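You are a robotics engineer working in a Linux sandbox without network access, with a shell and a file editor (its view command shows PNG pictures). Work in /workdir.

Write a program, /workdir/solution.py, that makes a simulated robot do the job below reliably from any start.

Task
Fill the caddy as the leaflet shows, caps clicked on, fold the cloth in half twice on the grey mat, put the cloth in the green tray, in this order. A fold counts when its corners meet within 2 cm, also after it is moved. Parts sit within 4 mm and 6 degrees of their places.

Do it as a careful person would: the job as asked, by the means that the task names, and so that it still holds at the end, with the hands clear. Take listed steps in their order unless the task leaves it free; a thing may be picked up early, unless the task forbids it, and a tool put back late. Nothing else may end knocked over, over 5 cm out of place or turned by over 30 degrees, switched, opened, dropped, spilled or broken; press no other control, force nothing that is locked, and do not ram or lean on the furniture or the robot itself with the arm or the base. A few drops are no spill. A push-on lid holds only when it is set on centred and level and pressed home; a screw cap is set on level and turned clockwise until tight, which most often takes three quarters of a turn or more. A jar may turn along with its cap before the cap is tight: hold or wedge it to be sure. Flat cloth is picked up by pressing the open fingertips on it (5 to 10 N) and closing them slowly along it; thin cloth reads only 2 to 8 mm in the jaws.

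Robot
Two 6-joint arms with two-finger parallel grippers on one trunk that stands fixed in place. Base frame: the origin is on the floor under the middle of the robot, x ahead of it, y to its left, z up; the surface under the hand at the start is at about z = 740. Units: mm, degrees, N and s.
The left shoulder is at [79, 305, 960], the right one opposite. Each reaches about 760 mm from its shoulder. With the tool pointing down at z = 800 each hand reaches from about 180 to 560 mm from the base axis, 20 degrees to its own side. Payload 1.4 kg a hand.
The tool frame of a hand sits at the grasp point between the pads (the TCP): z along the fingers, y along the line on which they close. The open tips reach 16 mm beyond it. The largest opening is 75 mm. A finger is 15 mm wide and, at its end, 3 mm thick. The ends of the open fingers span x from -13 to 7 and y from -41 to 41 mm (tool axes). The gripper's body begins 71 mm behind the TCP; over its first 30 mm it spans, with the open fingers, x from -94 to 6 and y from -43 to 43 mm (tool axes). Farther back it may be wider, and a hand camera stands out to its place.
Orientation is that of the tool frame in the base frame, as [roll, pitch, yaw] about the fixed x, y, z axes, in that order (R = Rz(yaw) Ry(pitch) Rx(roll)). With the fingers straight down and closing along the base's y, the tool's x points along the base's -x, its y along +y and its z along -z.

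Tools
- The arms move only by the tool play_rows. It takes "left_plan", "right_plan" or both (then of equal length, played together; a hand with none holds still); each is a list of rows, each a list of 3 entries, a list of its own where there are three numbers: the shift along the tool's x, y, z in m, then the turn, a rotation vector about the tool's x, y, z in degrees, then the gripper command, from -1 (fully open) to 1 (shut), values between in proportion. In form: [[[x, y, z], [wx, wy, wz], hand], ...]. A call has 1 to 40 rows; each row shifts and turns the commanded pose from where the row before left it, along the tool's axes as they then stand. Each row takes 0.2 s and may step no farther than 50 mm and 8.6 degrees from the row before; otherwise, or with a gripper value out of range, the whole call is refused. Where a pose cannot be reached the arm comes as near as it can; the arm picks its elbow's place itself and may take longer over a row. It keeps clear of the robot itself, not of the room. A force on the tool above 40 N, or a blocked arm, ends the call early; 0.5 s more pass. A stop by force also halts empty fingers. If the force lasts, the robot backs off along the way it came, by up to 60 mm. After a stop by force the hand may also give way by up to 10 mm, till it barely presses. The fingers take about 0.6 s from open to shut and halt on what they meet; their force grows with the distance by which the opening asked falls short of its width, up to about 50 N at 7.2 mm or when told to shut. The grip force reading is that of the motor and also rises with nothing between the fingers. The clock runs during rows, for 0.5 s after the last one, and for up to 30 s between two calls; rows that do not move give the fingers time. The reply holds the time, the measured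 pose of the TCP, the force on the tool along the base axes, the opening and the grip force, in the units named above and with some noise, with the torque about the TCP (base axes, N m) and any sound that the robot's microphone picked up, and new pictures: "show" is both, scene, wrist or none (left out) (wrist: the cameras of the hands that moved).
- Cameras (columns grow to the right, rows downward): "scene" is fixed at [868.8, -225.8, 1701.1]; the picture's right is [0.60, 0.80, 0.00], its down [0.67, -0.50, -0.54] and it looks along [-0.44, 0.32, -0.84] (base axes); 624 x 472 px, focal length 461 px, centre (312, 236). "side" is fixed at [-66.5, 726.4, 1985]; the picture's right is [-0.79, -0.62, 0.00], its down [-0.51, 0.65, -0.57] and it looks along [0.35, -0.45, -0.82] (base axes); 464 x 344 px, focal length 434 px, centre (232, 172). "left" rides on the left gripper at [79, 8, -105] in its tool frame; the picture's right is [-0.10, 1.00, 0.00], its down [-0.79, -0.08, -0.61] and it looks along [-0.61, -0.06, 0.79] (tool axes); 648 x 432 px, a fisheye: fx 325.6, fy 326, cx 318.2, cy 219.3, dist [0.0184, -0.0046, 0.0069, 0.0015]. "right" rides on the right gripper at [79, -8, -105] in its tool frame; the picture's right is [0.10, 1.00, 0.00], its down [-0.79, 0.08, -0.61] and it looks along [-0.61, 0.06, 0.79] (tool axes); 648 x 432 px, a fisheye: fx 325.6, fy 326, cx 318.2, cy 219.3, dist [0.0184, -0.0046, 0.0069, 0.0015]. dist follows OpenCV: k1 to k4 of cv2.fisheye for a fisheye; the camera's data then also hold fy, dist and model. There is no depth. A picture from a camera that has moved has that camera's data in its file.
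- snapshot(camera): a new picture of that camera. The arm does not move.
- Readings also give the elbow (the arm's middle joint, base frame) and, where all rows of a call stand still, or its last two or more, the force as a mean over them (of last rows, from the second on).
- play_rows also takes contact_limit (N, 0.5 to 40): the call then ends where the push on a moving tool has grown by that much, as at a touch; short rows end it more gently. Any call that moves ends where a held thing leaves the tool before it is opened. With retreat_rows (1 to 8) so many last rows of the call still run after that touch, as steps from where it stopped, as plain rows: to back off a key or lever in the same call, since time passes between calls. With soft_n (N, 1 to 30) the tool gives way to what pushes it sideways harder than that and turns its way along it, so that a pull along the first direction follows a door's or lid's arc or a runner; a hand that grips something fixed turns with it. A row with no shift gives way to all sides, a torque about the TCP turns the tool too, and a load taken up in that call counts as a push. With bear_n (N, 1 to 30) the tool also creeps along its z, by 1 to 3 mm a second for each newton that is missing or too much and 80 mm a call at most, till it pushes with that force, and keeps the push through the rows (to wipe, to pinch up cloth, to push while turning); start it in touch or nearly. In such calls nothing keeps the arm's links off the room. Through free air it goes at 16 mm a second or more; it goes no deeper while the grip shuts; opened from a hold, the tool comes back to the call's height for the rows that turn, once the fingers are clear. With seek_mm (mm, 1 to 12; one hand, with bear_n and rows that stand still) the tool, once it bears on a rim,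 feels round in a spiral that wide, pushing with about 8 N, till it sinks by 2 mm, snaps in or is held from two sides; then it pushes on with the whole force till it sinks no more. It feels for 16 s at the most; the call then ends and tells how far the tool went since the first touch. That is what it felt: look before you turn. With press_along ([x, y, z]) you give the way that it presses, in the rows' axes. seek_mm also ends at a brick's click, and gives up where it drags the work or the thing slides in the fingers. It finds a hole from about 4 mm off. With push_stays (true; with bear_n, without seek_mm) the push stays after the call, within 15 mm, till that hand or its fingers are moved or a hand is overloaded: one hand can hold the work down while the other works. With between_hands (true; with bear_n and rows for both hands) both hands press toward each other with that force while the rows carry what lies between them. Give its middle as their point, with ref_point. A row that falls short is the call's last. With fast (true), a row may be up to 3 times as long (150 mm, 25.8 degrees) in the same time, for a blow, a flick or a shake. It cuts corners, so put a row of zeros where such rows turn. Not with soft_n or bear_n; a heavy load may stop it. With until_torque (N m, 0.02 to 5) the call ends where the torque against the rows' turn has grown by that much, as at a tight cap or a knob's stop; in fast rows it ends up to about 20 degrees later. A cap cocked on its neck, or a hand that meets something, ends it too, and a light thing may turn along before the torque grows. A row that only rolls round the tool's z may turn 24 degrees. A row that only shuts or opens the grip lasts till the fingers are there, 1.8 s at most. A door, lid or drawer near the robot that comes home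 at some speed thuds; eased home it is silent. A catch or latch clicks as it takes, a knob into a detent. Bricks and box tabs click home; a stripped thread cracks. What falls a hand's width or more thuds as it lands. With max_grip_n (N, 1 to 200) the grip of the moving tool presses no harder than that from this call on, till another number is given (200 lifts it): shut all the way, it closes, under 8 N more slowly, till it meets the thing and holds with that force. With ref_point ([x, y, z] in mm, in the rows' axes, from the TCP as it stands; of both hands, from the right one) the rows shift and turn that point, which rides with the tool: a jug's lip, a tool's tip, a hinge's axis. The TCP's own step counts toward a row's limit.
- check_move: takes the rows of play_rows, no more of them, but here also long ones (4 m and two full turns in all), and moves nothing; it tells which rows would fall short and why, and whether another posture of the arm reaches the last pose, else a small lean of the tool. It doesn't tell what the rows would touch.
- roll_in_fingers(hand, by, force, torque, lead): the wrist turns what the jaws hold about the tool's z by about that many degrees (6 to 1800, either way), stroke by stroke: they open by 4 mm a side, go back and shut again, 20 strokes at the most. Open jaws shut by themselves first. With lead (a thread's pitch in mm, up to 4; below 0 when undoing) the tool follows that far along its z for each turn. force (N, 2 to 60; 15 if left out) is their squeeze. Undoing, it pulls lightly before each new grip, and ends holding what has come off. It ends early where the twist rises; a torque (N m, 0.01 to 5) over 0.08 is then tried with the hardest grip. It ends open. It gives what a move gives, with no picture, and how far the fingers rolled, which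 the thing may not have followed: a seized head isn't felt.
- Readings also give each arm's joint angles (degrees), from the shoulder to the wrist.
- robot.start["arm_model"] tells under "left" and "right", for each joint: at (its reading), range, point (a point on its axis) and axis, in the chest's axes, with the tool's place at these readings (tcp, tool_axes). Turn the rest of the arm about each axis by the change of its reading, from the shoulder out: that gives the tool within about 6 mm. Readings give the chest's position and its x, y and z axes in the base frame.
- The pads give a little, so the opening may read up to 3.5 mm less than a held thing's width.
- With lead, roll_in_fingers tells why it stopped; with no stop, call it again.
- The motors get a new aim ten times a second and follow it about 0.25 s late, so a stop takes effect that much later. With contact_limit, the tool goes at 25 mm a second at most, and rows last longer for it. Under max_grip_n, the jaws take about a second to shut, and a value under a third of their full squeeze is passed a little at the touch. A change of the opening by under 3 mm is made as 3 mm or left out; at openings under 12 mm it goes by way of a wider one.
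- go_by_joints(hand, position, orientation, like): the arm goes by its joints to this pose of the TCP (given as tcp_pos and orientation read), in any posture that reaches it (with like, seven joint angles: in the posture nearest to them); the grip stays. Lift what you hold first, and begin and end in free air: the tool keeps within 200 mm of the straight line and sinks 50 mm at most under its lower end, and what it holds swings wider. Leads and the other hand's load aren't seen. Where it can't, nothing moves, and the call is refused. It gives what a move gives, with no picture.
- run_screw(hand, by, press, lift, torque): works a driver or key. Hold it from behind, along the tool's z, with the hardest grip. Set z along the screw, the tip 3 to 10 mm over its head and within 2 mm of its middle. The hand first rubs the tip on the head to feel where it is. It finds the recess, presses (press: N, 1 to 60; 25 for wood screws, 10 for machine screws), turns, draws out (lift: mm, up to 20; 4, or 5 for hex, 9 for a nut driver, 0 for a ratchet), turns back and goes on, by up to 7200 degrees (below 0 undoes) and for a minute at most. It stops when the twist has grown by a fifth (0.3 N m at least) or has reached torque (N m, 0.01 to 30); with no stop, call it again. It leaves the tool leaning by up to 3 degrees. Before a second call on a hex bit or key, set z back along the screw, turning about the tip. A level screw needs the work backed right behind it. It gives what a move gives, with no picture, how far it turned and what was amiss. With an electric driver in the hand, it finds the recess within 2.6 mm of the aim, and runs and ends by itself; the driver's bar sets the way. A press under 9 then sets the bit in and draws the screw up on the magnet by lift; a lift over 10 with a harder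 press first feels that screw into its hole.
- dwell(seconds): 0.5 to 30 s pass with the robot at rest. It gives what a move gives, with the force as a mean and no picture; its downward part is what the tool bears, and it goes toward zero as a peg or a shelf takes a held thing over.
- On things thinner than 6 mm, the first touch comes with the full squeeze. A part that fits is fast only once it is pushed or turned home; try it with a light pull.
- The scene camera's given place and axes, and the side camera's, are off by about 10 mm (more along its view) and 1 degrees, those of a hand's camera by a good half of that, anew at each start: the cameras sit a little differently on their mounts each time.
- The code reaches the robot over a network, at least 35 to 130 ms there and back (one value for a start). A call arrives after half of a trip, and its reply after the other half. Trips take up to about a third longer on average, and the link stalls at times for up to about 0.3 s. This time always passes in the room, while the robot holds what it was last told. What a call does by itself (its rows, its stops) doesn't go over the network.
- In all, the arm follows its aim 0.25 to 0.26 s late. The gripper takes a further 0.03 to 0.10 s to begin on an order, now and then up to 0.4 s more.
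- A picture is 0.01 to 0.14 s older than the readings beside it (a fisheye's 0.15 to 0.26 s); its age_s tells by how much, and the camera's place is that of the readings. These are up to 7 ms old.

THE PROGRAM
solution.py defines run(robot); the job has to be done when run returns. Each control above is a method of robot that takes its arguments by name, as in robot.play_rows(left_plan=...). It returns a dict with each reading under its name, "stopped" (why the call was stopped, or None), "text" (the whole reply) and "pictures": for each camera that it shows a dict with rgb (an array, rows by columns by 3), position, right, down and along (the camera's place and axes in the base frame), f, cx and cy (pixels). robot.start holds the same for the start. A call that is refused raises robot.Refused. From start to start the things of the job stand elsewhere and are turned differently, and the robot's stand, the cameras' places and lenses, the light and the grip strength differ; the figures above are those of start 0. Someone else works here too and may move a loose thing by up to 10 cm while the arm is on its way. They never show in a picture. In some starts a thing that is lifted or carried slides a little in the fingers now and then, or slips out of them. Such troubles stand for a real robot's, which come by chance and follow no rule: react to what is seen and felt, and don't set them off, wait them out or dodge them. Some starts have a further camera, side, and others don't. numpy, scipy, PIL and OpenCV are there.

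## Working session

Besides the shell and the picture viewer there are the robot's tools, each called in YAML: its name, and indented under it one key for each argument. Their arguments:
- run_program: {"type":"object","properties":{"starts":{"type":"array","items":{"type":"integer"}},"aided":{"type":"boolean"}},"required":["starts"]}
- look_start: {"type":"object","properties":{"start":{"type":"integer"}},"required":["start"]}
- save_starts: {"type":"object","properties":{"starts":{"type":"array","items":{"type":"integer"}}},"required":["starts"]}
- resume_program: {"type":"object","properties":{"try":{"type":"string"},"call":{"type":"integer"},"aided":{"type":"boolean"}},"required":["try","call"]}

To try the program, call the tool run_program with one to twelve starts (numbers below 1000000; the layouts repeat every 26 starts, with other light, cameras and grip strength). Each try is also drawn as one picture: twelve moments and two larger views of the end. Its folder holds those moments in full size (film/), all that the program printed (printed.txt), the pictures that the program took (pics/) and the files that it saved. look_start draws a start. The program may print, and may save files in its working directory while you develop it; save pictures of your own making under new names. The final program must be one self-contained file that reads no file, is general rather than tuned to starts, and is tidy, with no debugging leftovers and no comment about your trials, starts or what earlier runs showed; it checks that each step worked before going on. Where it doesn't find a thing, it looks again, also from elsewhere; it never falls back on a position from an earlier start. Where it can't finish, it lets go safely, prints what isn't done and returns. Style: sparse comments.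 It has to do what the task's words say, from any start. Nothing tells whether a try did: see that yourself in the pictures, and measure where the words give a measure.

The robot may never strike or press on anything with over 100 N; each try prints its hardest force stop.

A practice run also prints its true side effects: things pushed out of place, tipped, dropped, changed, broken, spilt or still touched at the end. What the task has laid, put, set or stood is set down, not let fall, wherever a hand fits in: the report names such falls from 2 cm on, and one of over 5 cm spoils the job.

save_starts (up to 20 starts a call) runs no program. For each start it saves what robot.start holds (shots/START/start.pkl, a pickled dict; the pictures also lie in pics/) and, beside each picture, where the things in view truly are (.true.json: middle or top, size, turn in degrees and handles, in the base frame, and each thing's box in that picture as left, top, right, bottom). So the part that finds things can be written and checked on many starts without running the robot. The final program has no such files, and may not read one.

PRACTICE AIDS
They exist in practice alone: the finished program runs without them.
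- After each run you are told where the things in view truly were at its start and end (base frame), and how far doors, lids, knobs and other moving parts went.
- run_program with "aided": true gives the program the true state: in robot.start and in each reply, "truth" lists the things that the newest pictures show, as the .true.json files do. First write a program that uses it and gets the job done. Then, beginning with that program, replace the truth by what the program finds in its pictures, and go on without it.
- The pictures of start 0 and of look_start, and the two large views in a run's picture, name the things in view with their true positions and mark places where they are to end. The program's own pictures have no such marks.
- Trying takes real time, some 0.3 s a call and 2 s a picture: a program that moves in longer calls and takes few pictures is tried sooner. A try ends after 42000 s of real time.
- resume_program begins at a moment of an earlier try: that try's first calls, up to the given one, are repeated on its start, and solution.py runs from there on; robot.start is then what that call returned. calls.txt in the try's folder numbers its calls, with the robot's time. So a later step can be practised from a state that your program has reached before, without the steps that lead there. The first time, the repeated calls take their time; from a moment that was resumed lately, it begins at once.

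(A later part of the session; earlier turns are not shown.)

View /workdir/tmp/a.png

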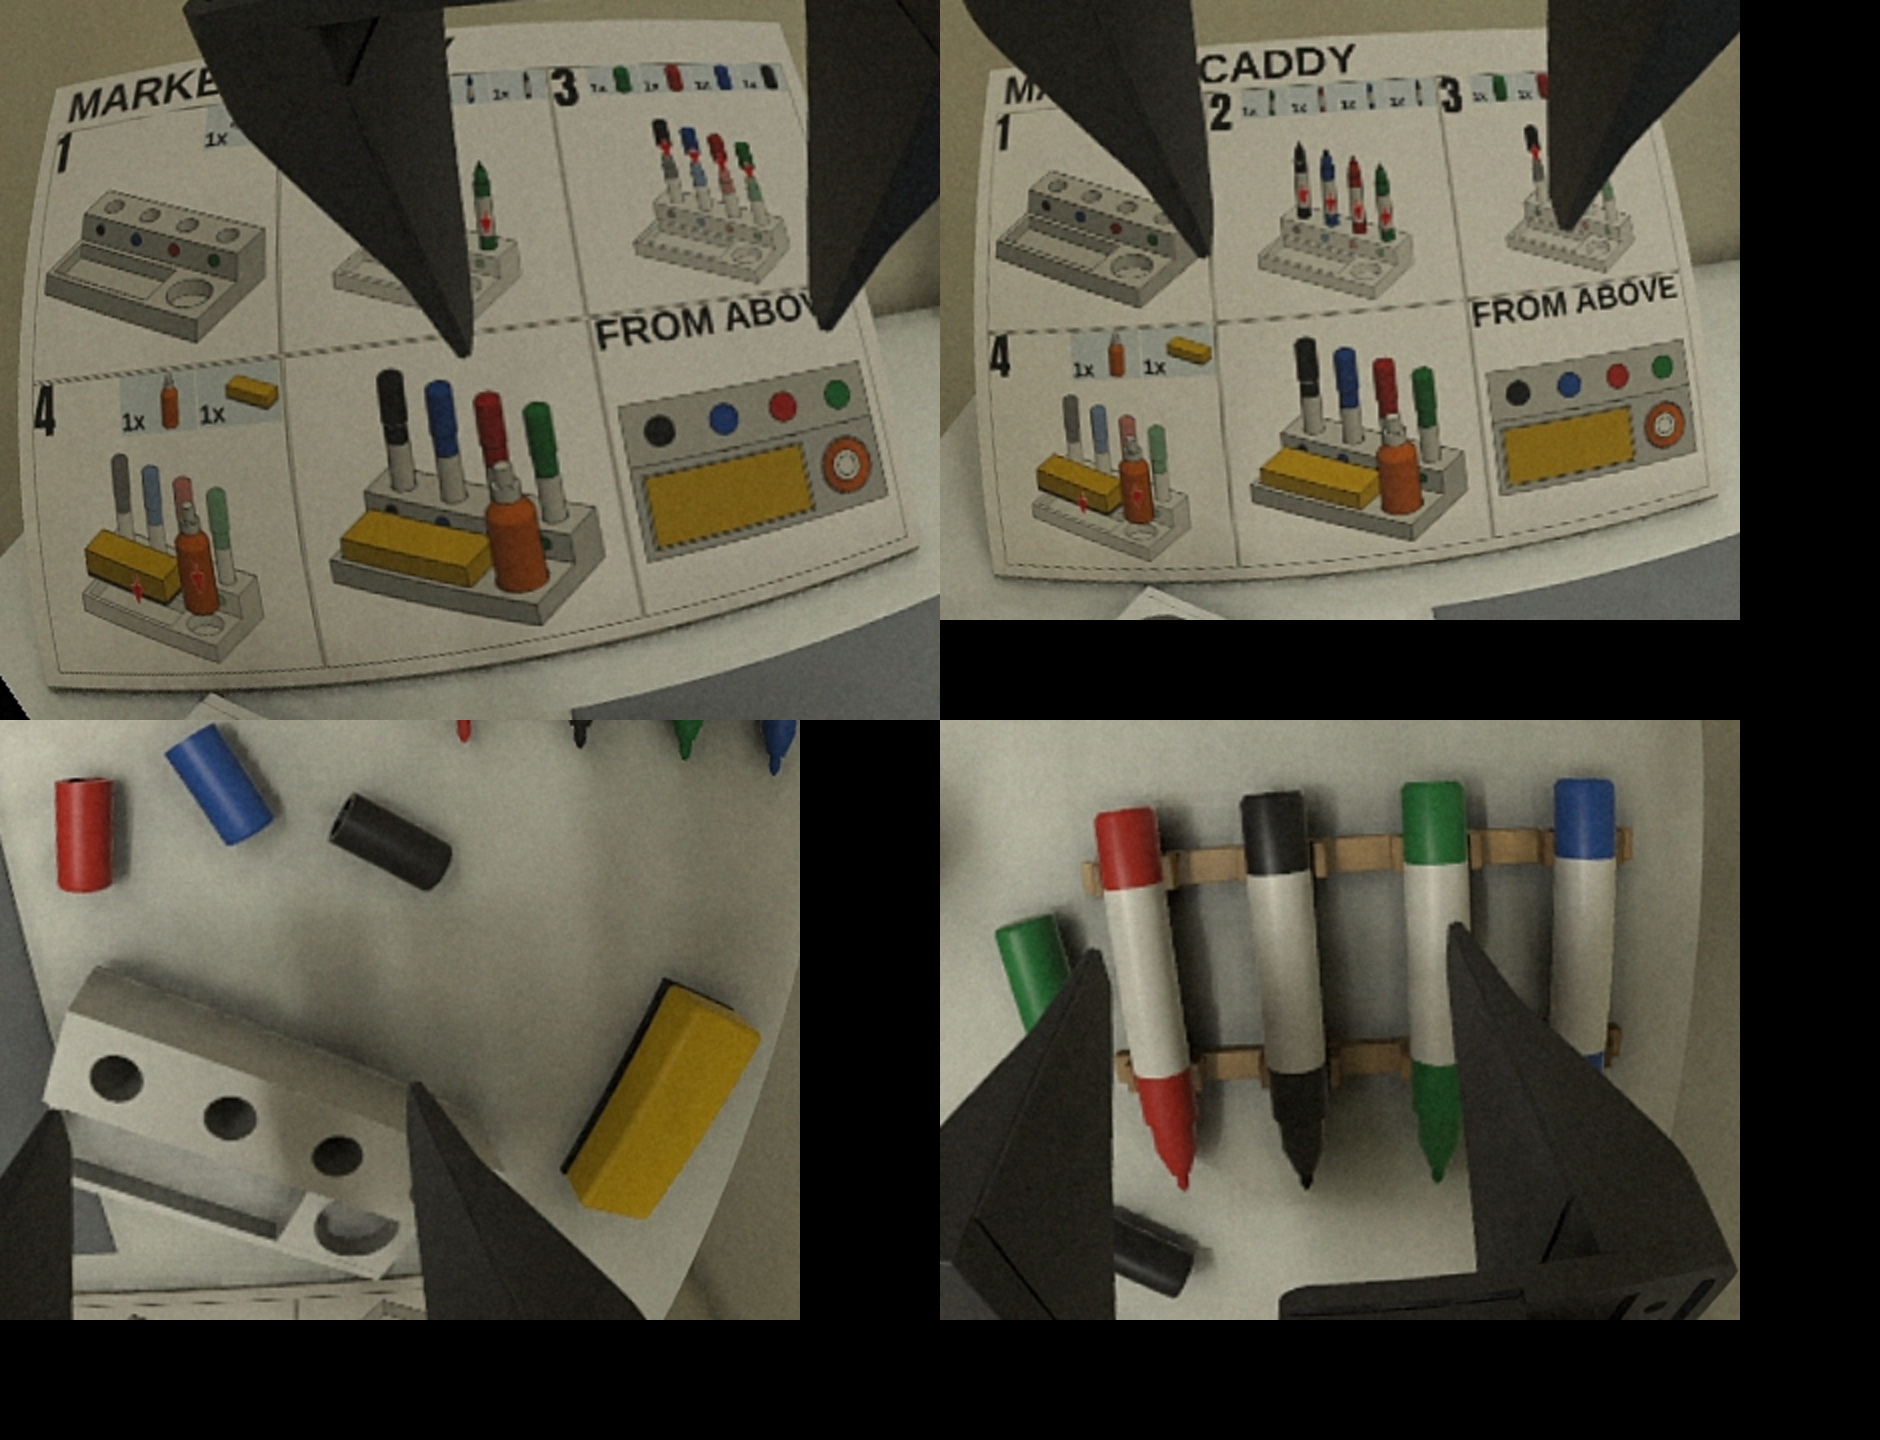

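```bash
cd /workdir; cat > camlib.py <<'E'
import numpy as np, cv2, json, pickle, glob
def proj(c, P):
    P=np.asarray(P,float)
    Rm=np.array([c['right'],c['down'],c['along']])
    q=(P-np.array(c['position']))@Rm.T
    if c.get('model')=='fisheye':
        r=np.hypot(q[...,0],q[...,1]); th=np.arctan2(r,q[...,2]); k=c['dist']
        td=th*(1+k[0]*th**2+k[1]*th**4+k[2]*th**6+k[3]*th**8)
        s=td/np.maximum(r,1e-9)
        return np.stack([c['cx']+c['f']*q[...,0]*s,c['cy']+c['fy']*q[...,1]*s],-1)
    return np.stack([c['cx']+c['f']*q[...,0]/q[...,2],c['cy']+c['f']*q[...,1]/q[...,2]],-1)
def truth(s):
    T={}
    for f in glob.glob(f'/workdir/shots/{s}/pics/*.true.json'):
        for t in json.load(open(f))['things']: T[t['name']]=t
    return T
def start(s): return pickle.load(open(f'/workdir/shots/{s}/start.pkl','rb'))
E
python3 -c "
from camlib import *
from mont import *
ims=[]
for s in range(26):
    d=start(s);T=truth(s);m=np.array(T['grey mat']['top'])
    best=None
    for n in ('scene','side'):
        c=d['pictures'][n]
        sc=np.dot(np.array(c['position'])-(m+[330,150,100]),[-.8,0,.6])/np.linalg.norm(np.array(c['position'])-(m+[330,150,100]))
        if best is None or sc>best[0]: best=(sc,c)
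    c=best[1]
    u,v=np.meshgrid(np.arange(-260,260,1.6),np.arange(-40,380,1.6)[::-1])
    P=m+np.array([270,150,0])+u[...,None]*np.array([0,-1,0])+v[...,None]*np.array([.5,0,.866])
    uv=proj(c,P).astype(np.float32)
    ims.append(cv2.remap(c['rgb'][...,::-1].copy(),uv[...,0],uv[...,1],cv2.INTER_CUBIC))
mont(ims,6,'tmp/a.png',1,list(range(26)))
for s in range(26):
    d=start(s);c=d['pictures']['left']
    from scipy.spatial.transform import Rotation as Rot
    R=Rot.from_euler('xyz',d['left_orientation'],degrees=True).as_matrix()
    print(s,np.round(R.T@(c['position']-d['left_tcp_pos']),1),np.round(R.T@c['along'],3),np.round(R.T@c['right'],3),c['f'],c['cx'],c['cy'],c['rgb'].shape,d['pictures']['scene']['rgb'].shape)
"
```

```text
0 [  78.9    8.9 -105.6] [-0.609 -0.057  0.791] [-0.095  0.996 -0.001] 325.6 318.2 219.3 (432, 648, 3) (472, 624, 3)
1 [  79.3    8.9 -105.1] [-0.609 -0.06   0.791] [-0.097  0.995  0.   ] 325.6 318.2 219.3 (432, 648, 3) (472, 624, 3)
2 [  79.2    8.9 -105.2] [-0.61  -0.059  0.791] [-0.099  0.995 -0.002] 325.6 318.2 219.3 (432, 648, 3) (472, 624, 3)
3 [  79.     8.7 -105.1] [-0.608 -0.059  0.792] [-0.096  0.995  0.   ] 325.6 318.2 219.3 (432, 648, 3) (472, 624, 3)
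4 [  79.3    8.7 -105. ] [-0.61 -0.06  0.79] [-0.098  0.995 -0.   ] 325.6 318.2 219.3 (432, 648, 3) (472, 624, 3)
5 [  79.1    9.1 -105.5] [-0.61 -0.06  0.79] [-0.097  0.995  0.001] 325.6 318.2 219.3 (432, 648, 3) (472, 624, 3)
6 [  79.     8.6 -105.2] [-0.609 -0.058  0.791] [-0.097  0.995 -0.002] 325.6 318.2 219.3 (432, 648, 3) (472, 624, 3)
7 [  79.     8.8 -105.2] [-0.609 -0.058  0.791] [-0.096  0.995 -0.001] 325.6 318.2 219.3 (432, 648, 3) (472, 624, 3)
8 [  79.3    8.5 -105.2] [-0.609 -0.059  0.791] [-0.097  0.995  0.   ] 325.6 318.2 219.3 (432, 648, 3) (472, 624, 3)
9 [  79.3    8.7 -105.3] [-0.609 -0.06   0.791] [-0.098  0.995 -0.   ] 325.6 318.2 219.3 (432, 648, 3) (472, 624, 3)
10 [  79.     8.7 -105. ] [-0.609 -0.061  0.791] [-0.099  0.995  0.001] 325.6 318.2 219.3 (432, 648, 3) (472, 624, 3)
11 [  79.1    8.5 -105.2] [-0.61 -0.06  0.79] [-0.097  0.995  0.001] 325.6 318.2 219.3 (432, 648, 3) (472, 624, 3)
12 [  78.9    9.1 -105.4] [-0.61  -0.062  0.79 ] [-0.099  0.995  0.002] 325.6 318.2 219.3 (432, 648, 3) (472, 624, 3)
13 [  78.9    8.6 -105.4] [-0.608 -0.06   0.791] [-0.098  0.995  0.   ] 325.6 318.2 219.3 (432, 648, 3) (472, 624, 3)
14 [  79.2    8.6 -105.3] [-0.609 -0.06   0.791] [-0.097  0.995  0.001] 325.6 318.2 219.3 (432, 648, 3) (472, 624, 3)
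15 [  79.1    8.5 -105.3] [-0.609 -0.059  0.791] [-0.097  0.995 -0.   ] 325.6 318.2 219.3 (432, 648, 3) (472, 624, 3)
16 [  79.3    8.4 -105.2] [-0.61  -0.058  0.79 ] [-0.097  0.995 -0.001] 325.6 318.2 219.3 (432, 648, 3) (472, 624, 3)
17 [  78.9    8.9 -105.3] [-0.609 -0.06   0.791] [-0.098  0.995 -0.001] 325.6 318.2 219.3 (432, 648, 3) (472, 624, 3)
18 [  79.2    8.7 -105.6] [-0.608 -0.059  0.791] [-0.097  0.995 -0.   ] 325.6 318.2 219.3 (432, 648, 3) (472, 624, 3)
19 [  79.3    8.8 -105.4] [-0.61  -0.059  0.79 ] [-0.097  0.995 -0.001] 325.6 318.2 219.3 (432, 648, 3) (472, 624, 3)
20 [  79.     8.6 -105.6] [-0.61 -0.06  0.79] [-0.098  0.995  0.   ] 325.6 318.2 219.3 (432, 648, 3) (472, 624, 3)
21 [  79.1    8.8 -105.3] [-0.61 -0.06  0.79] [-0.098  0.995  0.   ] 325.6 318.2 219.3 (432, 648, 3) (472, 624, 3)
22 [  79.     8.5 -105.3] [-0.61  -0.058  0.79 ] [-0.097  0.995 -0.002] 325.6 318.2 219.3 (432, 648, 3) (472, 624, 3)
23 [  79.3    8.8 -105.3] [-0.608 -0.059  0.792] [-0.098  0.995 -0.001] 325.6 318.2 219.3 (432, 648, 3) (472, 624, 3)
24 [  78.8    8.3 -105.3] [-0.61 -0.06  0.79] [-0.097  0.995  0.001] 325.6 318.2 219.3 (432, 648, 3) (472, 624, 3)
25 [  79.1    8.6 -105.2] [-0.609 -0.059  0.791] [-0.097  0.995 -0.001] 325.6 318.2 219.3 (432, 648, 3) (472, 624, 3)
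```

View /workdir/tmp/a.png

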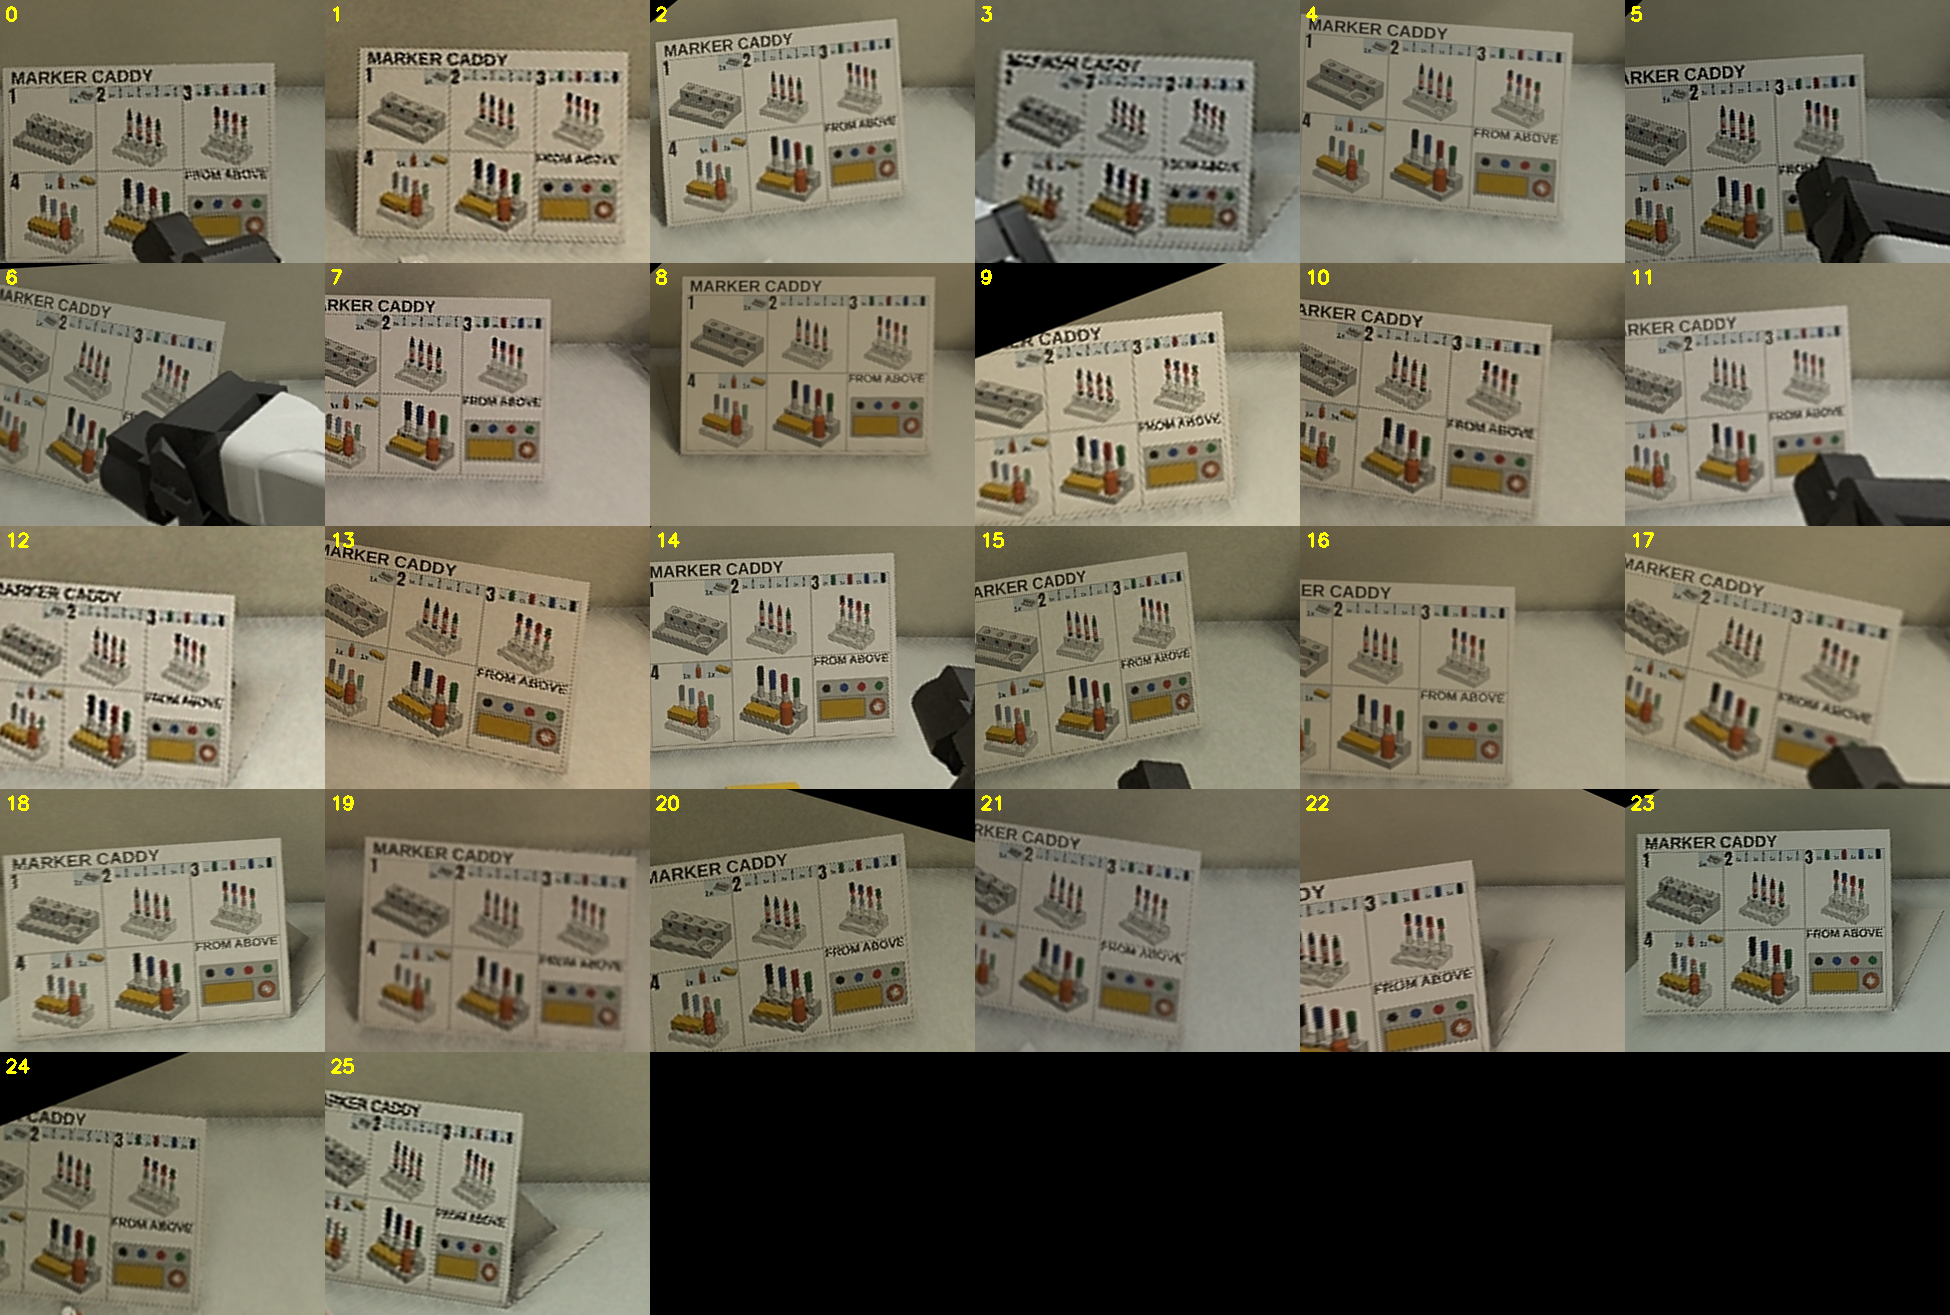

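```bash
cd /workdir; python3 -c "
import pickle
L=pickle.load(open('runs/003_start0/log.pkl','rb'))
for i in (0,1,7):
    print(L[i]['truth'][:2], L[i]['pictures'].keys(), [list(p) for p in L[i]['pictures'].values()])
from camlib import *
from mont import *
ims=[]
for s in (0,3,5,6):
  for cam in ('left',):
    d=start(s);T=truth(s);c=d['pictures'][cam];im=c['rgb'][...,::-1].copy()
    im=cv2.resize(im,None,fx=1.5,fy=1.5,interpolation=cv2.INTER_CUBIC)
    def dot(P,col=(0,0,255)):
        u=(proj(c,P)+.5)*1.5-.5; cv2.circle(im,tuple(int(round(x)) for x in u),2,col,-1)
    for n,t in T.items():
        if 'centre' in t: dot(t['centre'])
        if n.endswith('marker'): dot(np.array(t['centre'])+[64,0,0]);dot(np.array(t['centre'])-[64,0,0])
        for k in t.get('corners',[]): dot(k)
    m=np.array(T['grey mat']['top'])
    for a in (-190,190):
        for b in (-190,190): dot(m+[a,b,0],(0,255,255))
    from scipy.spatial.transform import Rotation as Rot
    R=Rot.from_euler('xyz',d[cam+'_orientation'],degrees=True).as_matrix()
    for y in (-37.5,37.5): dot(d[cam+'_tcp_pos']+R@[0,y,16],(0,255,0));dot(d[cam+'_tcp_pos']+R@[0,y,0],(0,255,0))
    for t in json.load(open(f'shots/{s}/pics/000_{cam}.true.json'))['things']:
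        if 'box' in t:
            b=[int(x*1.5) for x in t['box']];cv2.rectangle(im,b[:2],b[2:],(255,0,255),1)
    ims.append(im)
mont(ims,2,'tmp/a.png')
"
```

```text
[{'name': 'marker caddy', 'centre': [598.0, 318.0, 764.0], 'size': [180.0, 100.0, 46.0], 'yaw': 62.0, 'tilt': 1, 'foot_top_z': [740.0, 788.0]}, {'name': 'black marker', 'centre': [373.0, 447.0, 755.0], 'size': [18.0, 18.0, 128.0], 'yaw': -90.0, 'tilt': 90, 'foot_top_z': [745.0, 765.0]}] dict_keys(['left']) [['position', 'right', 'down', 'along', 'f', 'cx', 'cy', 'fy', 'dist', 'model', 'age_s', 'rgb']]
[{'name': 'marker caddy', 'centre': [598.0, 318.0, 764.0], 'size': [180.0, 100.0, 46.0], 'yaw': 62.0, 'tilt': 1, 'foot_top_z': [740.0, 788.0]}, {'name': 'black marker', 'centre': [373.0, 447.0, 755.0], 'size': [18.0, 18.0, 128.0], 'yaw': -90.0, 'tilt': 90, 'foot_top_z': [745.0, 765.0]}] dict_keys([]) []
[{'name': 'marker caddy', 'centre': [598.0, 318.0, 764.0], 'size': [180.0, 100.0, 46.0], 'yaw': 62.0, 'tilt': 1, 'foot_top_z': [740.0, 788.0]}, {'name': 'black marker', 'centre': [373.0, 447.0, 755.0], 'size': [18.0, 18.0, 128.0], 'yaw': -90.0, 'tilt': 90, 'foot_top_z': [745.0, 765.0]}] dict_keys(['scene', 'left']) [['position', 'right', 'down', 'along', 'f', 'cx', 'cy', 'age_s', 'rgb'], ['position', 'right', 'down', 'along', 'f', 'cx', 'cy', 'fy', 'dist', 'model', 'age_s', 'rgb']]
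```

View /workdir/tmp/a.png

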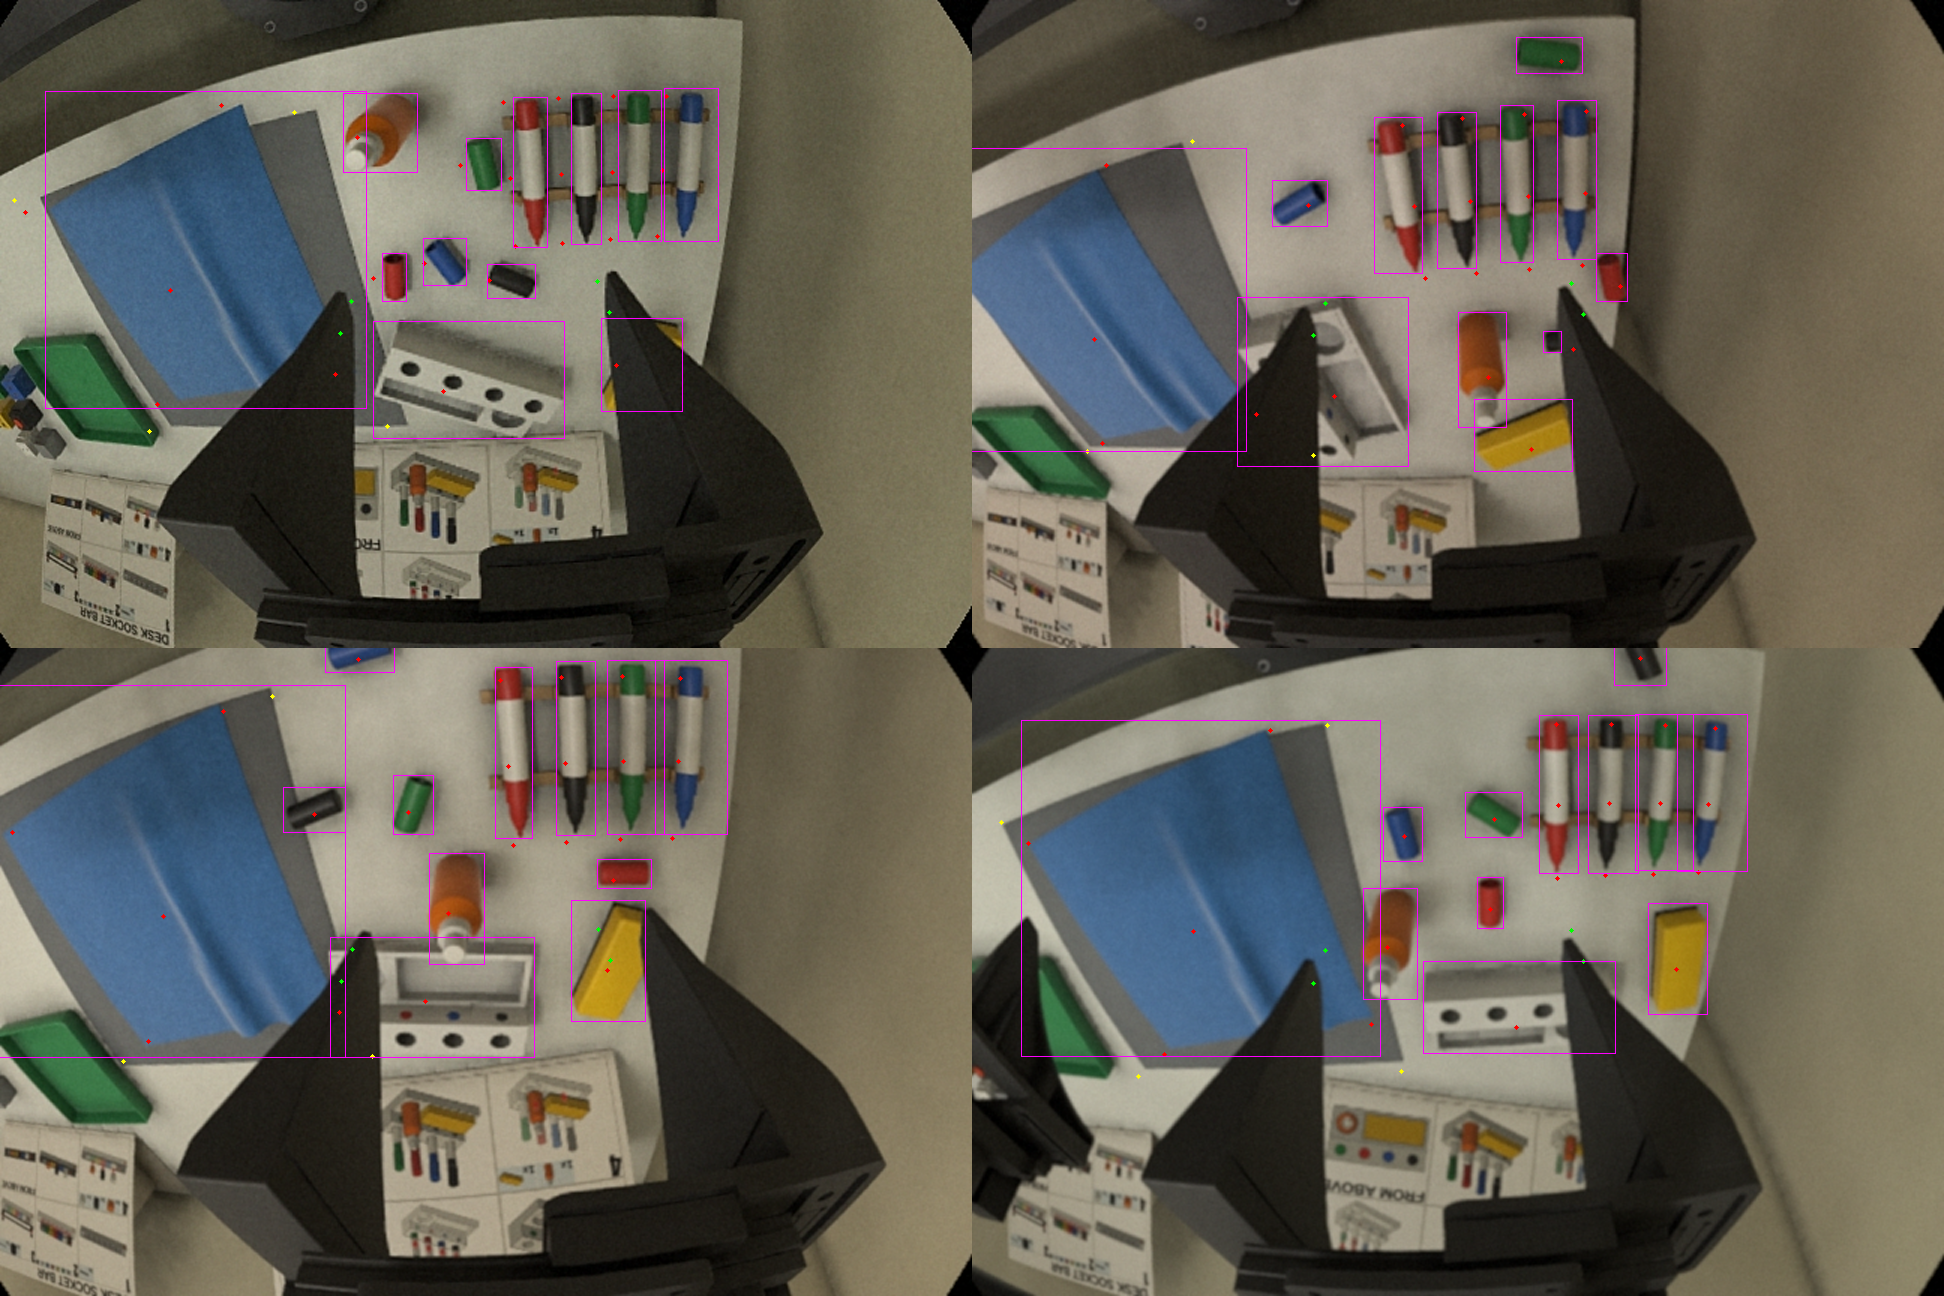

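```bash
cd /workdir; python3 -c "
from camlib import *
from scipy.spatial.transform import Rotation as Rot
np.set_printoptions(precision=3,suppress=True,linewidth=150)
for h in ('left','right'):
  A=[]
  for s in range(26):
    m=start(s)['arm_model'][h]
    P=np.array(m['point']);X=np.array(m['axis']);t=np.array(m['tcp']);R=np.array(m['tool_axes']).T
    tgt=[0,0,0,90,0,90,0]
    for j in range(7):
        if j==2: continue
        Q=Rot.from_rotvec(X[j]/np.linalg.norm(X[j])*np.radians(tgt[j]-m['at'][j])).as_matrix()
        P[j+1:]=(P[j+1:]-P[j])@Q.T+P[j];X[j+1:]=X[j+1:]@Q.T;t=Q@(t-P[j])+P[j];R=Q@R
    A.append(np.concatenate([P.ravel(),X.ravel(),t,R.T.ravel()]))
  A=np.array(A);print(A.mean(0).reshape(-1,3));print(A.std(0).max())
  Z=[]
  for s in range(26):
    d=start(s);c=d['pictures'][h];R=Rot.from_euler('xyz',d[h+'_orientation'],degrees=True).as_matrix()
    Z.append(np.r_[R.T@(c['position']-d[h+'_tcp_pos']),R.T@c['right'],R.T@c['down'],R.T@c['along']])
  print(np.mean(Z,0))
"
```

```text
[[ 60.    300.    -40.9  ]
 [ 79.993 299.977   0.   ]
 [ 79.993 299.977   0.   ]
 [ 80.006 299.969 263.998]
 [325.012 299.965 323.998]
 [399.014 299.996 363.49 ]
 [434.304 300.003 323.991]
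 [  0.      0.     -1.   ]
 [  0.      1.      0.   ]
 [  0.      0.      0.   ]
 [  0.      1.     -0.   ]
 [  0.      1.     -0.   ]
 [  0.      0.      1.   ]
 [ -1.      0.      0.   ]
 [565.308 299.986 279.981]
 [ -0.     -0.     -1.   ]
 [  0.      1.     -0.   ]
 [  1.     -0.     -0.   ]]
0.06705198084041997
[  79.089    8.695 -105.293   -0.097    0.995   -0.      -0.787   -0.077   -0.612   -0.609   -0.059    0.791]
[[  60.    -300.     -40.9  ]
 [  79.997 -299.971   -0.   ]
 [  79.997 -299.971   -0.   ]
 [  80.002 -299.976  264.001]
 [ 324.998 -299.971  323.995]
 [ 398.989 -300.004  363.5  ]
 [ 434.299 -299.996  323.994]
 [   0.       0.       1.   ]
 [  -0.       1.       0.   ]
 [   0.       0.       0.   ]
 [  -0.       1.      -0.   ]
 [  -0.       1.       0.   ]
 [  -0.       0.      -1.   ]
 [   1.       0.      -0.   ]
 [ 565.289 -299.979  279.998]
 [  -0.       0.      -1.   ]
 [  -0.       1.       0.   ]
 [   1.       0.      -0.   ]]
0.05614414197895776
[  79.071   -6.608 -105.261    0.098    0.995   -0.      -0.787    0.077   -0.612   -0.609    0.06     0.791]
```

```bash
mkdir -p /workdir/src; cd /workdir; cat > src/a_kin.py <<'E'
import cv2
import numpy as np
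from scipy import ndimage
from scipy.spatial.transform import Rotation

UP = np.array([0., 0., 1.])
SHOULDER = {'left': np.array([60., 300., 960.]), 'right': np.array([60., -300., 960.])}
FLANGE_TO_TOOL = np.array([[0., 0., 1.], [0., 1., 0.], [-1., 0., 0.]])
TCP_IN_FLANGE = np.array([166.3, 0., -44.])
Q_LOW = np.array([-148., -88., 2., -88., -88., -118.])
Q_HIGH = np.array([148., 118., 175., 88., 88., 118.])


def unit(v):
    v = np.asarray(v, float)
    return v / np.maximum(np.linalg.norm(v, axis=-1, keepdims=True), 1e-12)


def norm(v):
    return np.linalg.norm(v, axis=-1)


def wrap(a, period=360.):
    return (a + period / 2) % period - period / 2


def heading(deg):
    return np.array([np.cos(np.radians(deg)), np.sin(np.radians(deg)), 0.])


def bearing(v):
    return float(np.degrees(np.arctan2(v[1], v[0])))


def rot(axis, deg):
    a = np.radians(deg)
    i, j = (axis + 1) % 3, (axis + 2) % 3
    R = np.zeros(np.shape(a) + (3, 3))
    R[..., axis, axis] = 1
    R[..., i, i] = R[..., j, j] = np.cos(a)
    R[..., j, i] = np.sin(a)
    R[..., i, j] = -np.sin(a)
    return R


def turn(v):
    return Rotation.from_rotvec(v, degrees=True).as_matrix()


def turn_of(R):
    return Rotation.from_matrix(R).as_rotvec(degrees=True)


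def aim(azimuth, pitch=0., lean=0.):
    """Tool axes: fingers down, swung forward by pitch and sideways by lean, facing azimuth."""
    return rot(2, azimuth) @ rot(0, lean) @ rot(1, -pitch) @ np.diag([-1., 1., -1.])


def chain(side, q):
    """Origins and axes of the six links, and the tool's pose."""
    q = np.asarray(q, float)
    R1 = rot(2, q[..., 0])
    R2 = R1 @ rot(1, q[..., 1])
    R3 = R2 @ rot(1, q[..., 2] - 90)
    R4 = R3 @ rot(1, q[..., 3])
    R5 = R4 @ rot(2, q[..., 4])
    R6 = R5 @ rot(0, q[..., 5])
    p2 = SHOULDER[side] + 20 * R1[..., 0]
    p3 = p2 + 264 * R2[..., 2]
    p4 = p3 + R3 @ np.array([245., 0., 60.])
    p5 = p4 + 74 * R4[..., 0]
    origins = [SHOULDER[side] + 0 * p2, p2, p3, p4, p5, p5]
    return origins, [R1, R2, R3, R4, R5, R6], p5 + R6 @ TCP_IN_FLANGE, R6 @ FLANGE_TO_TOOL


def forward(side, q):
    return chain(side, q)[2:]


def inverse(side, p, R):
    """Joint angles for a tool pose; NaN where the arm is too short."""
    R6 = R @ FLANGE_TO_TOOL.T
    w = p - R6 @ TCP_IN_FLANGE - SHOULDER[side]
    q1 = np.degrees(np.arctan2(w[..., 1], w[..., 0]))
    M = rot(2, -q1) @ R6
    q5 = np.degrees(np.arcsin(np.clip(M[..., 1, 0], -1, 1)))
    s = np.arctan2(-M[..., 2, 0], M[..., 0, 0])
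    q6 = np.degrees(np.arctan2(-M[..., 1, 2], M[..., 1, 1]))
    r = np.hypot(w[..., 0], w[..., 1]) - 20 - 74 * np.cos(s)
    z = w[..., 2] + 74 * np.sin(s)
    d, fore = np.hypot(r, z), np.hypot(245, 60)
    with np.errstate(invalid='ignore'):
        q2 = np.degrees(np.arctan2(r, z) - np.arccos((264 ** 2 + d * d - fore ** 2) / (2 * 264 * d)))
        q3 = 180 - np.degrees(np.arccos((264 ** 2 + fore ** 2 - d * d) / (2 * 264 * fore)) - np.arctan2(60, 245))
    return np.stack([q1, q2, q3, wrap(np.degrees(s) + 90 - q2 - q3), q5, q6], -1)


def slack(q):
    """Degrees left to the nearest joint limit (the stretched elbow counts as one)."""
    room = np.minimum(q - Q_LOW - [0, 0, 20, 0, 0, 0], Q_HIGH - q).min(-1)
    return np.where(np.isnan(room), -99., room)


def joints_of(reply, side):
    a = reply[side + '_joint angles']
    s = -1 if side == 'left' else 1
    return np.array([s * a[0], a[1], a[3], a[4], -s * (a[5] - 90), s * a[6]])


def pose_of(reply, side):
    R = Rotation.from_euler('xyz', reply[side + '_orientation'], degrees=True).as_matrix()
    return np.array(reply[side + '_tcp_pos'], float), R
E
cat > exp1.py <<'E'

import pickle
def run(robot):
    st = robot.start
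    cmd = {h: pose_of(st, h) for h in ('left', 'right')}
    log = [st]
    def movej(h, q1, g=-1, still=2, **kw):
        p, R = cmd[h]
        q0 = inverse(h, p, R)
        for n in range(1, 60):
            P, RR = forward(h, q0 + (q1 - q0) * np.linspace(0, 1, n + 1)[:, None])
            if norm(np.diff(P, axis=0)).max() < 40 and norm(turn_of(RR[:-1].transpose(0, 2, 1) @ RR[1:])).max() < 8: break
        rows = [[list(RR[i].T @ (P[i + 1] - P[i]) / 1000), list(turn_of(RR[i].T @ RR[i + 1])), g] for i in range(n)]
        rows += [[[0, 0, 0], [0, 0, 0], g]] * still
        r = robot.play_rows(**{h + '_plan': rows}, **kw)
        cmd[h] = P[-1], RR[-1]
        pm, Rm = pose_of(r, h)
        print(np.round(q1), 'err', np.round(pm - P[-1], 1), np.round(inverse(h, pm, Rm) - q1, 2), r[h + '_ft_force'], r['stopped'], 'reach' in r['text'])
        if r['stopped'] or 'reach' in r['text']: cmd[h] = pm, Rm
        r['cmd'] = q1
        log.append(r)
        return r
    movej('right', inverse('right', np.array([280, -300, 1000.]), aim(0, 10)))
    T = {t['name']: t for t in st['truth']}
    m = np.array(T['grey mat']['top'])
    rng = np.random.default_rng(1)
    n = 0
    while n < 60:
        p = m + [rng.uniform(-220, 80), rng.uniform(80, 430), rng.uniform(170, 300)]
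        pitch = rng.uniform(-20, 60)
        az = rng.uniform(-70, 40) if pitch > 20 else rng.uniform(-100, 100)
        R = aim(az, pitch, rng.uniform(-20, 20))
        q = inverse('left', p, R)
        if slack(q) < 4: continue
        q0 = inverse('left', *cmd['left'])
        P, RR = forward('left', q0 + (q - q0) * np.linspace(0, 1, 20)[:, None])
        C = P + RR @ np.array([79, 8, -105.])
        if P[:, 2].min() < 900 or C[:, 2].min() < 910 or P[:, 0].max() > m[0] + 100 or np.abs(q - q0).max() > 110: continue
        W = np.array(chain('left', q)[0])
        if W[:, 1].max() > m[1] + 540: continue
        look = R @ np.array([-.61, -.06, .79])
        if look[1] > 0.45: continue
        movej('left', q, show='wrist', still=3)
        n += 1
    pickle.dump(log, open('log.pkl', 'wb'))
E
cat src/a_kin.py exp1.py > solution.py; python3 -c "
from solution import *
from camlib import *
for s in range(3):
  d=start(s)
  for h in ('left','right'):
    q=joints_of(d,h);p,R=pose_of(d,h);print(q,np.round(inverse(h,p,R)-q,2),np.round(forward(h,q)[0]-p,1))
"
```

```text
[15.3  8.4 84.  87.5  0.3 15.6] [-0.07 -0.06  0.08 -0.   -0.01  0.03] [0.2 0.4 0. ]
[50.  29.  71.  80.9 -0.1 49.7] [-0.02  0.05 -0.11  0.02  0.03  0.08] [-0.3 -0.3 -0.1]
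[ 27.    5.  102.3  72.5   0.7  27. ] [-0.06 -0.01 -0.03 -0.03  0.06 -0.06] [-0.3  0.  -0.2]
[29.  11.9 93.9 74.2  0.4 28.8] [-0.07  0.04 -0.04  0.04 -0.04  0.03] [-0.3  0.4  0. ]
[50.6  2.9 96.9 79.7  0.5 50.4] [-0.06  0.04 -0.11  0.1   0.02 -0.06] [-0.2  0.1 -0.3]
[47.1 23.2 79.2 77.7 -0.2 47. ] [ 0.03  0.03 -0.04  0.05  0.06  0.03] [ 0.3 -0.2 -0. ]
```

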